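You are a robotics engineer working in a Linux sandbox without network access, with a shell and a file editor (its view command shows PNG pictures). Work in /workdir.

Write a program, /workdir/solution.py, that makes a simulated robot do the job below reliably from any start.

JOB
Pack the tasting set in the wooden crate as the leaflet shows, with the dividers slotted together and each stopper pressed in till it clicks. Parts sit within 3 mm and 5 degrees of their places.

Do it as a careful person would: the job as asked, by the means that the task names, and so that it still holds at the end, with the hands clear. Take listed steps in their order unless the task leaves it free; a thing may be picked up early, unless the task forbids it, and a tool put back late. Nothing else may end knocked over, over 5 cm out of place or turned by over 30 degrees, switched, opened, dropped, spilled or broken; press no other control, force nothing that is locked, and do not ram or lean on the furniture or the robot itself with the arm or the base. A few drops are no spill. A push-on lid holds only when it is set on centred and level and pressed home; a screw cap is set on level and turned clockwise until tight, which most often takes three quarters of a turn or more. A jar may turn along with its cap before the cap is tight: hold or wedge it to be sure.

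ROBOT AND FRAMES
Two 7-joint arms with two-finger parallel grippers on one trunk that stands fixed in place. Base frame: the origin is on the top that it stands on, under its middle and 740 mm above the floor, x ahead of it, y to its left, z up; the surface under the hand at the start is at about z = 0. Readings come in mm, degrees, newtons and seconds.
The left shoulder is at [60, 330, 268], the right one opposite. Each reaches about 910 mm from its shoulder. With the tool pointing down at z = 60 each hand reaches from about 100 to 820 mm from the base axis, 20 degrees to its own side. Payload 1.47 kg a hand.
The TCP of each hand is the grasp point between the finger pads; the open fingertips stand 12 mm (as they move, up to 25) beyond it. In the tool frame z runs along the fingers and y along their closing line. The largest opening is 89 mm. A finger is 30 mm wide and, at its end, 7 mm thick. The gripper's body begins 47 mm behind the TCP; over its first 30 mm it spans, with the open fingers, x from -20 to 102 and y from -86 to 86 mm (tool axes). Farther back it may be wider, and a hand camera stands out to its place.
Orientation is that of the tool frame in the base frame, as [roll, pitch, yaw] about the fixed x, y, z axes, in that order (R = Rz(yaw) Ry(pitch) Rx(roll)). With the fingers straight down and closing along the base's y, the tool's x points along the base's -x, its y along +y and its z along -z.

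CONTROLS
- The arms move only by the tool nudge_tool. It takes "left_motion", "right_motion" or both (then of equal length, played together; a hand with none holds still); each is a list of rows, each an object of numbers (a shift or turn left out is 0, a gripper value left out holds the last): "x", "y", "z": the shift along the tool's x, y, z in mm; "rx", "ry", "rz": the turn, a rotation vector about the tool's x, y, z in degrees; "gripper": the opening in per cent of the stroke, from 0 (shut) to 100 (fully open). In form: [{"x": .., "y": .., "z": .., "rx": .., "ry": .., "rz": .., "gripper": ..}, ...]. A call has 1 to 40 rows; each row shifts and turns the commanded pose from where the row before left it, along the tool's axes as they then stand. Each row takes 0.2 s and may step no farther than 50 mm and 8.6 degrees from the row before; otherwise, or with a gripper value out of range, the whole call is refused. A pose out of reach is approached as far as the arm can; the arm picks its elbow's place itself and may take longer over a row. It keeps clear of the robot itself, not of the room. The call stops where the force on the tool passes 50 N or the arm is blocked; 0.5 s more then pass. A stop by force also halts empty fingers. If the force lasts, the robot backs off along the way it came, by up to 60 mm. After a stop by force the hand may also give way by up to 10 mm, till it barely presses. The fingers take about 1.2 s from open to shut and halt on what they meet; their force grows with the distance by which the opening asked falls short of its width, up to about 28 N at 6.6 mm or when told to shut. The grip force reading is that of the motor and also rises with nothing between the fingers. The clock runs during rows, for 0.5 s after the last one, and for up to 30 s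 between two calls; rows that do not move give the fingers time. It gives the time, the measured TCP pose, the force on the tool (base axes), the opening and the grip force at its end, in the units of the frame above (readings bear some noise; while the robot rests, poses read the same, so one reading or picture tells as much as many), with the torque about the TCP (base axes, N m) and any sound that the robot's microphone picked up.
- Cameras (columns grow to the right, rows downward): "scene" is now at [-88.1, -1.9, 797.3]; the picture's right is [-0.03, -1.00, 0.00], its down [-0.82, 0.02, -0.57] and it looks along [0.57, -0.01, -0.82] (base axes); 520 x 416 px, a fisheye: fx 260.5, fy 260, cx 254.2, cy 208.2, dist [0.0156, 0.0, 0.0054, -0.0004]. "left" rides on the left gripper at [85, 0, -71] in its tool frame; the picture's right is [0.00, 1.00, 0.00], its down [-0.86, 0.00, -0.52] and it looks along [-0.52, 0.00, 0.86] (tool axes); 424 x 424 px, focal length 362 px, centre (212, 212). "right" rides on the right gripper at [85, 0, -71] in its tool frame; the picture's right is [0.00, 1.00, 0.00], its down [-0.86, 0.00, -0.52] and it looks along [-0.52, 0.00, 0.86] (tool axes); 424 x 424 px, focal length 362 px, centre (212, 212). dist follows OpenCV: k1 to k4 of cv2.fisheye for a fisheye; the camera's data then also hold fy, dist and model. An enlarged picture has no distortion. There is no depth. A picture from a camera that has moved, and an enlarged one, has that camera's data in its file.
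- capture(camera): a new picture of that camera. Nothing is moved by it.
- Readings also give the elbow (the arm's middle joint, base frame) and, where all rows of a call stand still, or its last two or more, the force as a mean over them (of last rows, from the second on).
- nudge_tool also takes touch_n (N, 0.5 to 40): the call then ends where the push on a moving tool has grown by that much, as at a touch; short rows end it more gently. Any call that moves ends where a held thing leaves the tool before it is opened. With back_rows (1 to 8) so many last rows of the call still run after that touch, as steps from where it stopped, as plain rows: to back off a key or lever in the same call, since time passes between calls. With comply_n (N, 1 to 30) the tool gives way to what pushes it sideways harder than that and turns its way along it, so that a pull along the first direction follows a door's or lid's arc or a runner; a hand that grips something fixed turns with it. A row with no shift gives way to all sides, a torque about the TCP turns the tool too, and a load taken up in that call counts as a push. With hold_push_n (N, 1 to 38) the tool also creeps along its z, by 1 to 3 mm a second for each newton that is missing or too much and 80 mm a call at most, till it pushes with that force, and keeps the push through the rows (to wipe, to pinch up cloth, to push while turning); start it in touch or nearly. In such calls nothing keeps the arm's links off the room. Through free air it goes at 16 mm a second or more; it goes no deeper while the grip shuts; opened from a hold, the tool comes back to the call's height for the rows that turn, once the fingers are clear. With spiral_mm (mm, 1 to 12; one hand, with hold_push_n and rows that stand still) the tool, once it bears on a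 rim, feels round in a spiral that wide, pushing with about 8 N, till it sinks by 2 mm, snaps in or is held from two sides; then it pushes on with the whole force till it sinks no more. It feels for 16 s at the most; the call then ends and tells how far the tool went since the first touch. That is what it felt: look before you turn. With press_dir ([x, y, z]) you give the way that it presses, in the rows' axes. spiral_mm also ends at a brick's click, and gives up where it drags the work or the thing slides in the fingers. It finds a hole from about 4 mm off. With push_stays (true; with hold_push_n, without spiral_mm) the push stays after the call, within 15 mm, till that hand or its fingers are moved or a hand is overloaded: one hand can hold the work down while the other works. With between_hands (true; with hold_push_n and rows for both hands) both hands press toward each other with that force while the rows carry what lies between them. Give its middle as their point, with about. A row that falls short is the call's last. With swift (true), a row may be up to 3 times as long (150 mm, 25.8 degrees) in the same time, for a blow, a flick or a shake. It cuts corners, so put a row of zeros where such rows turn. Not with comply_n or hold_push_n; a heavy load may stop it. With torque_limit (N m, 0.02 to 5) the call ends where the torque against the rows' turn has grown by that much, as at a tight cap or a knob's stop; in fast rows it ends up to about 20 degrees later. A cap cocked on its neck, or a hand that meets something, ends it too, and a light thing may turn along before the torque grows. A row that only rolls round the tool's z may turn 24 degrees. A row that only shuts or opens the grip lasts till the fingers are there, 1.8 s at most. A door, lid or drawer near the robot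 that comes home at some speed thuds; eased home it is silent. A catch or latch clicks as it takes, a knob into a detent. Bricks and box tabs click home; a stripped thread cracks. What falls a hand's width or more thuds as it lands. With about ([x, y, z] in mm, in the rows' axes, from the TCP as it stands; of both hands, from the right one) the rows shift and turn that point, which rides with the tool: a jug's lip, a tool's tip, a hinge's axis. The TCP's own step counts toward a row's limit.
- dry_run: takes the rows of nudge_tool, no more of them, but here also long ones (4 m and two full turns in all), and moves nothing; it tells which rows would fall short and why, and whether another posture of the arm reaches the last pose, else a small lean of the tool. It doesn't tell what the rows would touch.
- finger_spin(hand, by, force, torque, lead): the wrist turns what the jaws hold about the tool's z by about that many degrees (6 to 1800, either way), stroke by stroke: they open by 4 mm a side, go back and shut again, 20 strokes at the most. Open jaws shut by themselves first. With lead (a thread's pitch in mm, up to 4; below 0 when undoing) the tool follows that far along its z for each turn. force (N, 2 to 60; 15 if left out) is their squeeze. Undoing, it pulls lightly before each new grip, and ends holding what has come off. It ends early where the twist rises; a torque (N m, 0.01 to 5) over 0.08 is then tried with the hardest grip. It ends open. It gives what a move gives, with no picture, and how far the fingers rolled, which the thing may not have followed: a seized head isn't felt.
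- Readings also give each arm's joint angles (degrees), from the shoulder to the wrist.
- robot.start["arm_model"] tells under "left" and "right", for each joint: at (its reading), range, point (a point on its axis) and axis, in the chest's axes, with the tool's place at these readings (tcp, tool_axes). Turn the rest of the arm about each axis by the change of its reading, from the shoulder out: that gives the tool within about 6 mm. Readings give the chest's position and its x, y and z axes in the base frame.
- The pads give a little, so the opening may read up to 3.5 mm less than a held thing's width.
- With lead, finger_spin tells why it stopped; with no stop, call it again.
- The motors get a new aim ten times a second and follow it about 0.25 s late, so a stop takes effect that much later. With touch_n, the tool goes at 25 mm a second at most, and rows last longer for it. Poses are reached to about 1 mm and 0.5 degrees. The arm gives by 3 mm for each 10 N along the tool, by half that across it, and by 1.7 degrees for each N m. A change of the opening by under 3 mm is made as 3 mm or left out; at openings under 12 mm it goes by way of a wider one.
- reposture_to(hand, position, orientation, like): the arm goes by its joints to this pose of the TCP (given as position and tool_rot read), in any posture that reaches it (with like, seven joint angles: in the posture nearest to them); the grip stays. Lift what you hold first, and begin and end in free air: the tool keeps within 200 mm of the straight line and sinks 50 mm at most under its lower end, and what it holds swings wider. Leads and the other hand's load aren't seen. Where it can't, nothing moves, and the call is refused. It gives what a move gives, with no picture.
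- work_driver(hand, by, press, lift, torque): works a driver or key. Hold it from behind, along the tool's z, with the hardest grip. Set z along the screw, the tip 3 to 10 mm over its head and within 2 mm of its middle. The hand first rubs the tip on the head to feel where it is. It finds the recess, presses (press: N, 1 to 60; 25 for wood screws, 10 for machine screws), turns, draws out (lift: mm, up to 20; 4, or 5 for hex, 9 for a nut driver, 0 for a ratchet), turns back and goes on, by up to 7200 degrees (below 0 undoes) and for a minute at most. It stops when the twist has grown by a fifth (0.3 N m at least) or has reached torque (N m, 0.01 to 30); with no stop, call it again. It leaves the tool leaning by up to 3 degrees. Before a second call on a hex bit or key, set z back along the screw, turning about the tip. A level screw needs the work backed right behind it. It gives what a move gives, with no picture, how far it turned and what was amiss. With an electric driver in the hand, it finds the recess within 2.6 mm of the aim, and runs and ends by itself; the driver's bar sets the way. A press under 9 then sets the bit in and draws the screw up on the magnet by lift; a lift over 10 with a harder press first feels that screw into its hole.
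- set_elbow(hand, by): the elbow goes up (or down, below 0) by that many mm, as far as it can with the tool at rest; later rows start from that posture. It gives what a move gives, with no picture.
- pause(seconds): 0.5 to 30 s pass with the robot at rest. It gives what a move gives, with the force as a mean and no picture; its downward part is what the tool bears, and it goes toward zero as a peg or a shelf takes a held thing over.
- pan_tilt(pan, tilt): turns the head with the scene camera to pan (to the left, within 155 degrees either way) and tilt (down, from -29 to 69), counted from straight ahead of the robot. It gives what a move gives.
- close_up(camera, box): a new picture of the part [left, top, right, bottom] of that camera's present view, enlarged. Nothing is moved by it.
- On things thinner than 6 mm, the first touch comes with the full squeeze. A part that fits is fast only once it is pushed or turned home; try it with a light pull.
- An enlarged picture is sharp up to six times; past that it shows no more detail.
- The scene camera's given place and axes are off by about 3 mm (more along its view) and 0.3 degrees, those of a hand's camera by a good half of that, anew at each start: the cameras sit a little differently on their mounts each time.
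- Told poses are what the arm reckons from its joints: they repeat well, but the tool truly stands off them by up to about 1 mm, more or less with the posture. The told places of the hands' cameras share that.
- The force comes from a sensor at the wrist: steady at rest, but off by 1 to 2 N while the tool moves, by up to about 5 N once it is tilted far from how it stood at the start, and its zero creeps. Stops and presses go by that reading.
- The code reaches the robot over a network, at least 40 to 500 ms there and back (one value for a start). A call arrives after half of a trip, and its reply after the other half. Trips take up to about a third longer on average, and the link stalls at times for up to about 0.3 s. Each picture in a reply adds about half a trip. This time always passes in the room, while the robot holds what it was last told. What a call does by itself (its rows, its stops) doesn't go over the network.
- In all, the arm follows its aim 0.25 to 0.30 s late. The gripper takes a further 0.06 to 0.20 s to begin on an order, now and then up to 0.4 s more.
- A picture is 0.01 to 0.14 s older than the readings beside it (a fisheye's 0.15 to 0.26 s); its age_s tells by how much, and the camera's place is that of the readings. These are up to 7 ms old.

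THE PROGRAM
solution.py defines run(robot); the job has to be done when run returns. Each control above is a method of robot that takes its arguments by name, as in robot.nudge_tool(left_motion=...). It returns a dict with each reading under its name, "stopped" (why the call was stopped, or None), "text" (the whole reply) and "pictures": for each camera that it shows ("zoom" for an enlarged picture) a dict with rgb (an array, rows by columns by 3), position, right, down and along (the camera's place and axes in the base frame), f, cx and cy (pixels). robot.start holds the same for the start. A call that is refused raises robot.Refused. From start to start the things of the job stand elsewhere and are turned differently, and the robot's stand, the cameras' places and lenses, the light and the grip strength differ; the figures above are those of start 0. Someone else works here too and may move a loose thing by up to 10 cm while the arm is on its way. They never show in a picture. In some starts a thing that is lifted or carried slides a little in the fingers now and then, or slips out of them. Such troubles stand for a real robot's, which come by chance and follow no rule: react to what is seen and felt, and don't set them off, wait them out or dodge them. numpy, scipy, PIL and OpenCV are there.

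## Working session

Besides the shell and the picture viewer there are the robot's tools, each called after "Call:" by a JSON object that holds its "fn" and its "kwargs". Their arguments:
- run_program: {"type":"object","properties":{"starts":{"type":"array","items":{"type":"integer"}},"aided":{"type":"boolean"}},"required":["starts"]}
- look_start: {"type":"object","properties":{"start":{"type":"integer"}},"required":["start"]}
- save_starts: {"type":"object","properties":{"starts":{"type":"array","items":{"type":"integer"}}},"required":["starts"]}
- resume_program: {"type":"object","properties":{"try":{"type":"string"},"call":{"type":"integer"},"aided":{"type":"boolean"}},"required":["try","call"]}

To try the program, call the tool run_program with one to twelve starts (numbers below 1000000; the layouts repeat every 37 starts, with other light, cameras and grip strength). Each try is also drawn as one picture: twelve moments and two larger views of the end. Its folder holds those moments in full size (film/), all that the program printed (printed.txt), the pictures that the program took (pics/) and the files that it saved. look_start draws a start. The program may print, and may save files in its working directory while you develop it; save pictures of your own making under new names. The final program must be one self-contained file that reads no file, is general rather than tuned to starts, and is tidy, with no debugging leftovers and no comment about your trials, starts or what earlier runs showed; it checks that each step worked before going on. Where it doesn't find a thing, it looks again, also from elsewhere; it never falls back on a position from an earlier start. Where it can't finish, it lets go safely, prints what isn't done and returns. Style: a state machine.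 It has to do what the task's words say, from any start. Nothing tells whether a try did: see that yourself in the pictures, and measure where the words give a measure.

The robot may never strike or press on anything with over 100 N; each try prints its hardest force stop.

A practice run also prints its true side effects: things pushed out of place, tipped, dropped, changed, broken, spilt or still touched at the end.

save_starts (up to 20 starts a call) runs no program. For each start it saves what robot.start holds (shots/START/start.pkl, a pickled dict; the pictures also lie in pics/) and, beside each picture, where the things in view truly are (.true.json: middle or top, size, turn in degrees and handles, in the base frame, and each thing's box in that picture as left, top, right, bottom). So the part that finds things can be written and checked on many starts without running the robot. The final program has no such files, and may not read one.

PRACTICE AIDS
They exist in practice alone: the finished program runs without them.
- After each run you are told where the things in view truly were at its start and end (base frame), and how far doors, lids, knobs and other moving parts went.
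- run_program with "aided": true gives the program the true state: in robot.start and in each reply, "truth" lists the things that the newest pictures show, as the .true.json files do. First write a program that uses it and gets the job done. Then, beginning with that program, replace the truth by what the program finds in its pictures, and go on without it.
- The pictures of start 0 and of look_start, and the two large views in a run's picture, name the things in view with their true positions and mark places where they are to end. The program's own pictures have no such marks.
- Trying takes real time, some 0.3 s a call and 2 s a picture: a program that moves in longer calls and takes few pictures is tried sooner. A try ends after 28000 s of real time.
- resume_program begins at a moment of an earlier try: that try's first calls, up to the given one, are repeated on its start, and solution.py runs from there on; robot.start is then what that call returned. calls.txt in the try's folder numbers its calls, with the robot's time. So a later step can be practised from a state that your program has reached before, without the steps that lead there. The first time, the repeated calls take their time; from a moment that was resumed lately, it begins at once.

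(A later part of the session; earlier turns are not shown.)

```bash
cd /workdir; ls; wc -l src/*.py; cat build.py; cat devtail.py; cat replay.py
```

```text
base.py
build.py
dev.py
devtail.py
kin.py
pics
replay.py
runs
shots
solution.py
src
start0
tmp
tools.py
  127 src/a_geometry.py
  151 src/b_view.py
  159 src/c_robot.py
  138 src/d_fixtures.py
  300 src/e_solids.py
   81 src/f_dividers.py
  139 src/g_world.py
  234 src/h_plan.py
  157 src/i_arm.py
  565 src/j_job.py
 2051 total
"build.py [final] [KEY=VALUE ...]"
import sys,glob
s=''.join(open(f).read().rstrip('\n')+'\n' for f in sorted(glob.glob('/workdir/src/*.py')))
import re
s=re.sub(r'\n+(# -{60,})',r'\n\n\n\1',s)
if 'final' not in sys.argv:
    s+='\n\nOPT=dict(%s)\n'%','.join(a for a in sys.argv[1:] if '=' in a)+open('/workdir/devtail.py').read()
open('/workdir/solution.py','w').write(s); compile(s,'solution.py','exec'); print(len(s.splitlines()),'lines')
import pickle, time, traceback
np.set_printoptions(precision=1,suppress=True,linewidth=200)
class Rec:
    def __init__(s,robot):
        s.r=robot; s.start=robot.start; s.Refused=robot.Refused; s.calls=[]; s.truth=None; s.clock=0; s.f=open('log.txt','w'); s.wall=0
        s.first=s.strip(robot.start,True)
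    def strip(s,r,keep=False):
        r=dict(r)
        if r.get('pictures') and not keep: r['pictures']={k:{a:b for a,b in v.items() if a!='rgb'} for k,v in r['pictures'].items()}
        return r
    def log(s,*a): print('%d/%.0f'%(len(s.calls),s.clock),*a,file=s.f,flush=True)
    def __getattr__(s,name):
        def call(**kw):
            try: r=getattr(s.r,name)(**kw)
            except s.Refused as e:
                s.calls.append((name,kw,str(e))); s.log('REFUSED',name,e); raise
            s.calls.append((name,kw,s.strip(r))); s.clock=r.get('clock',s.clock)
            if r.get('truth'): s.truth=r['truth']
            if name=='dry_run' and 'every row is in reach' not in r['text']: s.log('  DRY',r['text'][:300].replace('\n',' '))
            if name=='reposture_to': s.log('  REPOSTURE',kw['hand'])
            if 'heard' in r.get('text',''): s.log('  ',[l for l in r['text'].split('\n') if 'heard' in l])
            return r
        return call
def instrument(rec,job):
    G=globals()
    def near(x):
        name=str(x).replace('glass','shot glass')
        p=x.p+(22.5*Z if isinstance(x,Divider) else 0)
        c=[t for t in rec.truth or [] if t['name']==name]
        if not c: return ''
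        t=min(c,key=lambda t:dist(t['centre'],p)); return 'err %s tilt %s'%(p-t['centre'],t.get('tilt'))
    def d(x): return '%s %s'%(x,x.p)+(' yaw %.1f'%np.degrees(x.pose.yaw) if isinstance(x,Divider) else ' ax %s'%np.round(x.axis,2).tolist())
    def hook(owner,name,after):
        f=owner[name] if isinstance(owner,dict) else getattr(owner,name); f=getattr(f,'orig',f)
        def g(*a,**k):
            r=f(*a,**k); after(r,*a,**k); return r
        g.__name__=name; g.orig=f
        if isinstance(owner,dict): owner[name]=g
        else: setattr(owner,name,g)
    def state(name):
        f=getattr(job,name)
        def g():
            rec.log('STATE',name,'cpu %.0f'%time.process_time())
            if OPT.get('stop')==name: return None
            try: return f()
            except Trouble as e: rec.log('TROUBLE',name,e); raise
        g.__name__=name; setattr(job,name,g)
    for n in 'begin survey take_stock find_rack choose take carry seat_divider seat_solid seat_stopper set_down set_again tamp_divider press_stopper review recover'.split():
        if hasattr(job,n): state(n)
    import sys
    caller=lambda: sys._getframe(3).f_code.co_name
    hook(G,'fit_crate',lambda r,*a,**k: rec.log('  crate',caller(),r[0].p[:2],'%.1f q%.2f'%(np.degrees(r[0].yaw),r[1]),[np.array(t['centre'][:2]) for t in rec.truth or [] if 'crate' in t['name']]))
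    hook(G,'find_mat',lambda r,*a,**k: rec.log('  mat',r[0].p[:2],'q%.2f'%r[1]))
    hook(G,'fit_divider',lambda r,*a,**k: caller() in ('find_again','sight_grasp') and rec.log('  div',d(r[0]),'q%.2f'%r[1],near(r[0])))
    hook(G,'find_dividers',lambda r,*a,**k: rec.log('  rack',[d(x) for x in r]))
    hook(G,'fit_solid',lambda r,v,x,*a,**k: caller() not in ('settle',) and rec.log('  fit',caller(),d(r[0]),'moved',r[0].p-x.p,'%.0fdeg q%.2f'%(np.degrees(math.acos(min(1,r[0].axis@x.axis))),r[1]),near(r[0])))
    hook(job,'identify',lambda r,v,sure,*a: rec.log('  identify',len(v),'views; unseen',[(s.name,c) for s,c in job.world.unseen()],*['\n      %s q%.2f %s'%(d(x),x.fit,near(x)) for x in job.world.loose if x not in sure]))
    def plan(p,hands,thing,stages):
        rec.log('  plan',d(thing),p and '%s b%.0f w%.0f c%.0f/%.0f/%.0f lean %.0f/%.0f way %s to %s'%(p.hand,0 if isinstance(thing,Divider) else np.degrees(math.atan2(p.grasp.thing.axis[0],-p.grasp.thing.axis[2])),p.grasp.width,p.grasp.cost,p.pick.cost,p.put.cost,*[np.degrees(np.arccos(-x.pose.R[2,2].clip(-1,1))) for x in (p.pick,p.put)],p.pick.way,d(p.put.target)))
    hook(job.planner,'best_plan',plan)
    hook(job.planner,'route',lambda r,h,g,*a: r is None and rec.log('  NO ROUTE',job.arms.tool(h).p,g.p))
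    def trav(r,pose,q=None,*a,**k):
        h=job.hand; q=posture(h,pose.p,pose.R)[0] if q is None else q; e=np.degrees(job.arms.joints(h)-q)
        if abs(e).max()>15: rec.log('  drift',h,e.round(),np.degrees(q).round())
    hook(job,'travel',trav)
    hook(job,'lower',lambda r,*a,**k: rec.log('  lower %.1f'%r,'xy',(job.arms.tool(job.hand).p-a[0].pose.p)[:2],'F',job.arms.readings[job.hand+'_wrist_force']))
    hook(job.arms,'grip',lambda r,h,g: g==0 and rec.log('  gap',job.arms.gap(h)))
    hook(job,'sight_packed',lambda r,v,p: rec.log('  offset',p,(job.world.packed[p].p-p.p)[:2]))
def run(robot):
    rec=Rec(robot); job=Job(rec); instrument(rec,job)
    try: job.run()
    except Exception: traceback.print_exc(); rec.log(traceback.format_exc())
    finally:
        if not OPT.get('replay'): pickle.dump((rec.first,rec.calls),open('calls.pkl','wb'))
        print('calls',len(rec.calls),'clock',rec.clock,'cpu %.0f'%time.process_time())
"replay(run, upto): runs the present src against a recorded try; stops (raising Stop) at call number upto or where the calls diverge"
import sys,os,glob,pickle; sys.path.insert(0,'/workdir')
exec(open('/workdir/dev.py').read())
OPT=dict(replay=1); exec(open('/workdir/devtail.py').read())
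class Stop(BaseException): pass
class Fake:
    class Refused(Exception): pass
    def __init__(s,run,upto=None):
        s.dir=glob.glob('/workdir/runs/%s*'%run)[0]; s.start,s.calls=pickle.load(open(s.dir+'/calls.pkl','rb')); s.i=0; s.upto=upto
        s.files=sorted(f for f in glob.glob(s.dir+'/pics/*.png') if not os.path.basename(f).startswith('000'))
        s.pic={}; k=0
        for i,(n,kw,r) in enumerate(s.calls):
            if isinstance(r,dict) and r.get('pictures'):
                for c in r['pictures']:
                    if k<len(s.files): s.pic[i,c]=s.files[k]
                    k+=1
    def reply(s,i):
        r=dict(s.calls[i][2])
        if r.get('pictures'): r['pictures']={c:dict(v,rgb=np.array(Image.open(s.pic[i,c]).convert('RGB'))) for c,v in r['pictures'].items()}
        return r
    def __getattr__(s,name):
        def call(**kw):
            if s.i==s.upto or s.i>=len(s.calls): raise Stop('end')
            n,k,r=s.calls[s.i]
            if n!=name: raise Stop('diverged at %d: %s was %s'%(s.i,name,n))
            s.i+=1
            if isinstance(r,str): raise s.Refused(r)
            return s.reply(s.i-1)
        return call
def replay(run,upto=None):
    os.chdir('/workdir/tmp'); fake=Fake(run,upto); rec=Rec(fake); job=Job(rec); instrument(rec,job)
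    try: job.run()
    except Stop as e: print('stopped:',e,fake.i)
    os.chdir('/workdir'); return job,fake
```

```bash
cd /workdir; cat src/a_geometry.py src/b_view.py src/c_robot.py
```

```text
"""Packs the tasting set in the wooden crate, as the leaflet shows.

The program is a state machine (class Job, at the end). Things are found by fitting their
known shapes to the pictures, every grasp is planned against a model of the table, and each
step is checked by sight and by feel before the next one begins.
Lengths are in mm, in the robot's base frame; angles are in radians unless said otherwise.
"""
import math
from collections import Counter
from copy import copy
from dataclasses import dataclass, replace

import cv2
import numpy as np
from scipy.spatial import cKDTree
from scipy.spatial.transform import Rotation

# ---------------------------------------------------------------- geometry

X, Y, Z = np.eye(3)
rad = math.radians


def unit(v):
    return v / np.maximum(np.linalg.norm(v, axis=-1, keepdims=True), 1e-9)


def dot(a, b):
    return (a * b).sum(-1)


def dist(a, b=0.0):
    return float(np.linalg.norm(np.subtract(a, b)))


def wrap(angle):
    return (angle + math.pi) % (2 * math.pi) - math.pi


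def turn(rotvec):
    """Rotation matrices of rotation vectors (..., 3)."""
    v = np.asarray(rotvec, float)
    return Rotation.from_rotvec(v.reshape(-1, 3)).as_matrix().reshape(v.shape[:-1] + (3, 3))


def rotvec(matrix):
    m = np.asarray(matrix)
    return Rotation.from_matrix(m.reshape(-1, 3, 3)).as_rotvec().reshape(m.shape[:-1])


def about_z(angle):
    return turn(np.multiply.outer(angle, Z))


def heading(angle):
    return np.stack([np.cos(angle), np.sin(angle), np.zeros_like(angle)], -1)


def between(a, b):
    """The least rotation that takes direction a to direction b."""
    axis = np.cross(a, b)
    return turn(unit(axis) * math.atan2(dist(axis), a @ b))


@dataclass
class Pose:
    p: np.ndarray
    R: np.ndarray

    def __matmul__(self, other):
        return Pose(self.p + self.R @ other.p, self.R @ other.R)

    def inverse(self):
        return Pose(-self.R.T @ self.p, self.R.T)

    def out(self, points):
        """Points of this frame, in the frame around it."""
        return np.asarray(points, float) @ self.R.T + self.p

    def into(self, points):
        return (np.asarray(points, float) - self.p) @ self.R

    def shifted(self, shift):
        return Pose(self.p + shift, self.R)

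    def at_height(self, z):
        return self.shifted((z - self.p[2]) * Z)

    def towards(self, other, part):
        return Pose(self.p + part * (other.p - self.p), self.R @ turn(part * rotvec(self.R.T @ other.R)))

    def angle_to(self, other):
        return dist(rotvec(self.R.T @ other.R))

    @property
    def yaw(self):
        return math.atan2(self.R[1, 0], self.R[0, 0])


def flat_pose(x, y, z, yaw):
    return Pose(np.array([x, y, z], float), about_z(yaw))


def box_distance(points, half):
    """How far points lie outside a box around the origin; inside it, below zero."""
    outside = np.abs(points) - half
    return np.linalg.norm(outside.clip(0), axis=-1) + outside.max(-1).clip(None, 0)


def maximise(score, start, spread, rounds=8, size=80):
    """Cross-entropy search; score takes a batch of parameter rows. Gives the best row and its score."""
    rng = np.random.default_rng(0)
    best, mean = np.array(start, float), np.array(start, float)
    spread = np.array(spread, float)
    cover, top = np.eye(len(spread)), -np.inf
    for _ in range(rounds):
        steps = rng.standard_normal((size, len(spread))) @ np.linalg.cholesky(cover).T
        rows = np.vstack([best, mean, mean + steps * spread])
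        values = score(rows)
        order = np.argsort(-values)
        best, top = rows[order[0]], values[order[0]]
        elite = rows[order[:max(8, size // 6)]]
        steps = (elite - mean) / np.maximum(spread, 1e-9)
        cover = 0.25 * cover + 0.75 * steps.T @ steps / len(elite) + 1e-9 * np.eye(len(spread))
        mean = elite.mean(0)
    return best, float(top)


# ---------------------------------------------------------------- pictures

WOOD_HUE = np.array([0.22, -0.38])      # log(R/G) and log(B/G) of the table top in white light
COLOURS = ("orange", "green", "blue")   # the crate's rows, from the front
TINTS = {"orange": (-0.15, 1.0, 0.0), "green": (-0.15, -0.9, -0.3), "blue": (-0.15, -0.5, 0.7), "brown": (-0.5, 0.6, 0.3)}


def ramp(value, low, high):
    return np.clip((value - low) / (high - low), 0, 1)


def log_colour(rgb, blur):
    """Channels: brightness, log(R/G), log(B/G)."""
    L = np.log(cv2.GaussianBlur(rgb.astype(np.float32), (0, 0), blur) + 6)
    return np.dstack([L.mean(2), L[..., 0] - L[..., 1], L[..., 2] - L[..., 1]])


def colour_cast(rgb):
    """How far the table's colour in a picture is from its colour in white light."""
    hue = log_colour(rgb, 2.0)[..., 1:].reshape(-1, 2)
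    centre = WOOD_HUE
    for reach in (0.22, 0.15, 0.1, 0.1):
        near = np.linalg.norm(hue - centre, axis=1) < reach
        if near.sum() > 500:
            centre = np.median(hue[near], axis=0)
    return centre - WOOD_HUE


class View:
    """A picture with its camera; maps of it are worked out when they are first needed."""

    def __init__(self, picture, cast=(0.0, 0.0)):
        self.rgb, self.cast, self.maps = picture["rgb"], np.float32(cast), {}
        self.pose = Pose(np.array(picture["position"], float),
                         np.column_stack([picture["right"], picture["down"], picture["along"]]))
        self.f, self.centre = picture["f"], np.array([picture["cx"], picture["cy"]], float)
        self.fisheye = picture["dist"] if picture.get("model") == "fisheye" else None
        self.free = np.ones(self.rgb.shape[:2], np.float32)    # 0 where the robot hides the view

    def project(self, points):
        q = self.pose.into(points)
        if self.fisheye is None:
            return self.centre + self.f * q[..., :2] / np.maximum(q[..., 2:], 1.0)
        r = np.linalg.norm(q[..., :2], axis=-1, keepdims=True)
        angle = np.arctan2(r, q[..., 2:])
        angle = angle * (1 + sum(k * angle ** (2 * i + 2) for i, k in enumerate(self.fisheye)))
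        return self.centre + self.f * angle * q[..., :2] / np.maximum(r, 1e-9)

    def on_level(self, pixels, z):
        """Where the rays of these pixels meet the height z."""
        q = (np.asarray(pixels, float) - self.centre) / self.f
        ray = np.concatenate([q, np.ones_like(q[..., :1])], -1) @ self.pose.R.T
        return self.pose.p + ray * (z - self.pose.p[2]) / np.minimum(ray[..., 2:], -1e-3)

    def pixel_size(self, point):
        return max(self.pose.into(point)[2], 1.0) / self.f

    @staticmethod
    def read(image, pixels, border=cv2.BORDER_CONSTANT):
        """The image's values at pixels (..., 2), interpolated."""
        flat = np.float32(pixels).reshape(-1, 2) - 0.5
        padded = np.pad(flat, ((0, -len(flat) % 1024), (0, 0))).reshape(-1, 1024, 2)
        values = cv2.remap(image, padded, None, cv2.INTER_LINEAR, borderMode=border)
        return values.reshape((-1,) + image.shape[2:])[:len(flat)].reshape(pixels.shape[:-1] + image.shape[2:])

    def at(self, image, points):
        return self.read(image, self.project(points))

    def cached(self, key, make):
        if key not in self.maps:
            self.maps[key] = make()
        return self.maps[key]

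    def colour(self, blur=0.8):
        return self.cached(("colour", blur), lambda: log_colour(self.rgb, blur) - np.float32([0, *self.cast]))

    def mask(self, name):
        """How much each pixel (0 to 1) looks like that material."""
        def make():
            light, red, blue = cv2.split(self.colour())
            if name == "blue":
                return ramp(blue - 0.6 * red, 0.17, 0.37) * ramp(blue, 0.1, 0.2) * ramp(light, 3.0, 3.3)
            if name == "green":
                return ramp(np.minimum(-red - 0.6 * blue - 0.1, -2 * red + 0.05), 0.08, 0.3) * ramp(-blue, -0.05, 0.1)
            if name == "orange":
                return ramp(np.maximum(red + blue, red - 0.48), -0.08, 0.0) * ramp(red, 0.1, 0.2) * ramp(-blue, 0.05, 0.15)
            if name == "brown":
                around = cv2.resize(cv2.medianBlur(np.uint8(40 * light[::4, ::4]), 25), light.shape[::-1]) / np.float32(40)
                return (ramp(red + blue + 0.3 * np.clip(around - light - 0.2, 0, 0.7), -0.06, 0.01)
                        * ramp(red, 0.06, 0.13) * ramp(-red, -0.6, -0.5) * ramp(-blue, -0.05, 0.03))
            if name == "cork":
                speckle = cv2.GaussianBlur(np.abs(self.colour(0.5)[..., 0] - self.colour(1.6)[..., 0]), (0, 0), 1.5)
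                return ramp(speckle - np.median(speckle), 0.005, 0.06)
            if name == "yellow":
                return ramp(-blue, 0.6, 0.75) * ramp(-red, -0.36, -0.28) * ramp(red, -0.02, 0.06)
            return ramp(blue - red, -0.45, -0.28)    # grey
        return self.cached(name, make)

    def tint(self, name, blur):
        """A map that rises wherever that colour lies over any background."""
        return self.cached((name, blur), lambda: self.colour(blur) @ np.float32(TINTS[name]))

    def sees(self, points):
        return self.at(self.free, points)

    def hide(self, points):
        """Mark the convex hull of these points as hidden."""
        points = points[self.pose.into(points)[:, 2] > 15]
        if len(points) > 2:
            corners = np.clip(self.project(points), -3000, 3000).astype(np.int32)
            cv2.fillConvexPoly(self.free, cv2.convexHull(corners), 0.0)

    def steps(self, image, points, normals, reach):
        """The image's step, from outside to inside, across edges at points with outward normals."""
        here = self.project(points)
        across = reach * unit(self.project(points + 0.5 * normals) - here)
        step = (self.read(image, here - across, cv2.BORDER_REPLICATE)
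                - self.read(image, here + across, cv2.BORDER_REPLICATE))
        seen = self.read(self.free, here)
        return step * (seen[..., None] if image.ndim == 3 else seen)


def line(a, b, normal, spacing):
    """Rows of a point and its outward normal along an edge from a to b."""
    a, b = np.array(a, float), np.array(b, float)
    count = max(2, round(dist(a, b) / spacing))
    points = a + np.outer((np.arange(count) + 0.5) / count, b - a)
    return np.hstack([points, np.tile(np.array(normal, float), (count, 1))])


def mirrored(edges, axis):
    flip = np.ones(6)
    flip[[axis, axis + 3]] = -1
    return np.vstack([edges, edges * flip])


def placed(edges, p, R):
    """Edge points and normals for a batch of poses."""
    return edges[:, :3] @ R.swapaxes(-1, -2) + p[..., None, :], edges[:, 3:] @ R.swapaxes(-1, -2)


def soft(step, scale):
    """A step, levelled off so that a few strong edges don't outweigh the rest."""
    return step / (np.abs(step) + scale)


def strength(step, scale=0.25):
    """The levelled size of a colour step."""
    return soft(np.sqrt(step[..., 0] ** 2 + 4 * (step[..., 1] ** 2 + step[..., 2] ** 2)), scale)


# ---------------------------------------------------------------- the robot's own shape

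SIDE = {"left": -1, "right": 1}
JOINT_LOW = np.radians([-175, -116, -175, -3, -175, -95, -175])
JOINT_HIGH = np.radians([175, 118, 175, 181, 175, 178, 175])
STROKE = 88.8
CAMERA_AT = np.array([85.3, 0.0, -70.6])     # in the tool frame
CAMERA_DIP = rad(58.84)                      # below level, with the tool pointing down
FINGERS_DOWN = np.diag([-1.0, 1.0, -1.0])


def tool_down(yaw, lean=0.0):
    return about_z(yaw) @ turn(lean * Y) @ FINGERS_DOWN


def shoulder(hand):
    return np.array([60.0, -330.0 * SIDE[hand], 268.0])


def forward(hand, q):
    """TCP, tool axes, joint places and joint axes for joint angles (..., 7)."""
    links = [shoulder(hand), (0, 0, 0), (0, 0, 293), (52.5, 0, 0), (-77.5, 0, 342.5), (0, 0, 0), (-76, 0, 97)]
    R = np.broadcast_to(np.eye(3), q.shape[:-1] + (3, 3))
    p, places, axes = 0.0, [], []
    for i, link in enumerate(links):
        axis = Y if i % 2 else SIDE[hand] * Z
        p = p + R @ np.array(link, float)
        places.append(p)
        axes.append(R @ axis)
        R = R @ turn(q[..., i, None] * axis)
    return p + 149.8 * R[..., 2], R * [-1, -1, 1], np.stack(places, -2), np.stack(axes, -2)


def joint_margin(q):
    return np.minimum(q - JOINT_LOW, JOINT_HIGH - q).min(-1)


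def follow(hand, q, p, R, steps=8):
    """The joints that a straight move to (p, R) ends in, kept off their limits, and how far it falls short."""
    p0, R0, _, _ = forward(hand, q)
    swing = rotvec(R @ R0.swapaxes(-1, -2))
    for part in [*np.linspace(0, 1, steps + 1)[1:], 1, 1, 1]:
        tcp, tool, places, axes = forward(hand, q)
        error = np.concatenate([p0 + part * (p - p0) - tcp,
                                300 * rotvec(turn(part * swing) @ R0 @ tool.swapaxes(-1, -2))], -1)
        J = np.concatenate([np.cross(axes, tcp[..., None, :] - places), 300 * axes], -1)
        solver = J @ np.linalg.inv(J.swapaxes(-1, -2) @ J + 60 * np.eye(6))
        relief = np.clip(q, JOINT_LOW + rad(18), JOINT_HIGH - rad(18)) - q
        step = relief + (solver @ (error - (relief[..., None, :] @ J)[..., 0, :])[..., None])[..., 0]
        step *= np.minimum(1, 0.5 / np.abs(step).max(-1, keepdims=True).clip(1e-9))
        q = np.clip(q + step, JOINT_LOW + rad(2), JOINT_HIGH - rad(2))
    return q, np.linalg.norm(error, axis=-1)


def posture(hand, p, R):
    """A natural, elbow-up posture for tool poses, and how far it falls short."""
    reach = p - 200 * R[..., 2] - shoulder(hand)
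    azimuth = np.arctan2(reach[..., 1], reach[..., 0])
    yaw = np.arctan2(-R[..., 1, 0] - R[..., 0, 1], R[..., 1, 1] - R[..., 0, 0])
    roll = wrap(azimuth - yaw - math.pi).clip(-rad(165), rad(165))
    q = np.broadcast_to(np.radians([0, -25, 0, 125, 0, 80, 0]), azimuth.shape + (7,)).copy()
    q[..., 0], q[..., 6] = SIDE[hand] * azimuth, SIDE[hand] * roll
    return follow(hand, q, p, R, 10)


def tip_reach(gap):
    """How far the fingertips stand beyond the TCP."""
    return math.sqrt(55 ** 2 - (35.5 - (STROKE - gap) / 2) ** 2) - 30.3


def box_points(xs, ys, zs, spacing):
    """Points on the faces of a box."""
    ticks = [np.linspace(a, b, max(2, math.ceil(abs(b - a) / spacing) + 1)) for a, b in (xs, ys, zs)]
    grid = np.stack(np.meshgrid(*ticks, indexing="ij"), -1)
    face = np.ones(grid.shape[:3], bool)
    face[1:-1, 1:-1, 1:-1] = False
    return grid[face]


def balls(points, radius=0.0):
    return np.column_stack([points, np.broadcast_to(radius, len(points))])


def finger_parts(gap):
    """The convex parts of one finger, each as balls (x, y, z, radius) in the tool frame."""
    y, tip = gap / 2, tip_reach(gap)
    elbow = [np.interp(gap, [0, 44, STROKE], v) for v in ([46, 64, 79], [-45, -53, -70])]
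    link = [(x, *yz) for yz in np.linspace((y + 11, tip - 46), elbow, 7) for x in (-4, 4)]
    return [balls(box_points((-15.5, 15.5), (y, y + 7), (tip - 43, tip), 8)),
            balls(box_points((-9, 9), (y + 7, y + 13.5), (tip - 43, tip - 10), 9)),
            balls(link, 7.5)]


def finger_balls(gap):
    finger = np.vstack(finger_parts(gap))
    return np.vstack([finger, finger * [1, -1, 1, 1]])


def hand_balls(gap):
    body = [(x * w, y, z, 10) for z, w in ((-57, 13), (-80, 17), (-105, 21), (-135, 24))
            for x in (-1, 1) for y in (-41, -20, 0, 20, 41)]
    back = [(-41, y, z, 11) for y in (-9, 9) for z in (-93, -112)]
    camera = [(96, 0, -84, 20), (75, 0, -101, 8), (55, 0, -114, 8)]
    wrist = [(0, 0, z, 44) for z in (-170, -205, -245)] + [(0, y, -172, 13) for y in (-48, 48)]
    return np.vstack([finger_balls(gap), body, back, camera, wrist])


def arm_balls(hand, q):
    """Balls along the forearm and wrist for postures (..., 7)."""
    places = forward(hand, q)[2]
    elbow, wrist, flange = places[..., 3, :], places[..., 4, :], places[..., 6, :]
    centres = np.stack([elbow + t * (wrist - elbow) for t in (0, 0.3, 0.55, 0.8, 1)] + [(wrist + flange) / 2], -2)
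    return centres, np.array([85, 80, 75, 70, 65, 50.0])


def hide_robot(view, joints, tools, gaps, own=None):
    """Mark what the arms, the fingers and the head's mast hide in a view."""
    around = unit(box_points((-1, 1), (-1, 1), (-1, 1), 1))

    def capsule(a, b, radius):
        for t in np.linspace(0, 1, 5)[:-1]:
            view.hide(np.vstack([a + (b - a) * s + radius * around for s in (t, t + 0.25)]))
    view.hide(box_points((-100, 82), (-32, 32), (85, 125), 200))
    view.hide(np.vstack([53 * heading(np.linspace(0, 6.3, 16)) + z * Z for z in (0, 60)]))
    capsule(np.array([-20.0, 0, 110]), np.array([-90.0, 0, 520]), 22)
    for hand in SIDE:
        places, axes = forward(hand, joints[hand])[2:]
        foot = shoulder(hand) * [1, 1, 0]
        view.hide(np.vstack([foot + r * heading(np.linspace(0, 6.3, 16)) + z * Z for r, z in ((66, 0), (56, 230))]))
        capsule(places[1] - 55 * axes[1], places[1] + 55 * axes[1], 68)
        capsule(places[1], places[3], 85)
        for part in finger_parts(gaps[hand]):
            for flip in (1, -1):
                hull = (part[:, None, :3] + (part[:, None, 3:] + 0.4) * around).reshape(-1, 3)
                view.hide(tools[hand].out(hull * [1, flip, 1]))
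        if hand != own:
            capsule(places[3], places[4], 80)
            capsule(places[4], tools[hand].out([0, 0, -95]), 62)
            capsule(tools[hand].out([30, 0, -125]), tools[hand].out([96, 0, -84]), 20)


def calibrate_mount(views):
    """The shift of a hand's camera, found from the outline of its open fingers. Views are in the tool frame."""
    y = STROKE / 2
    edges = mirrored(np.vstack([line((11, y + 0.7, 12), (-10, y + 0.7, 12), (0, -0.7, 0.7), 1.2),
                                line((-15, y + 0.2, 6), (-15, y + 0.25, -15), (-0.7, -0.7, 0), 1.2),
                                line((16, y + 6.7, 9), (16, y + 6.7, 2), Y, 0.6),
                                line((14.2, y + 3, 11.5), (14.2, y + 6, 11.5), Z, 0.2)]), 1)

    def score(shifts, blur):
        points, total = edges[:, :3] - shifts[:, None], 0
        for view in views:
            step = view.steps(view.colour(blur), points, edges[:, 3:], 1.3 * blur + 0.3)
            total = total + (strength(step, 0.4) - 0.5 * soft(step[..., 0], 0.4)).mean(1)
        return total / len(views)
    shift, _ = maximise(lambda s: score(s, 2.5), [0, 0, 0], [1.8] * 3, 7, 200)
    return maximise(lambda s: score(s, 0.8), shift, [0.4] * 3)
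```

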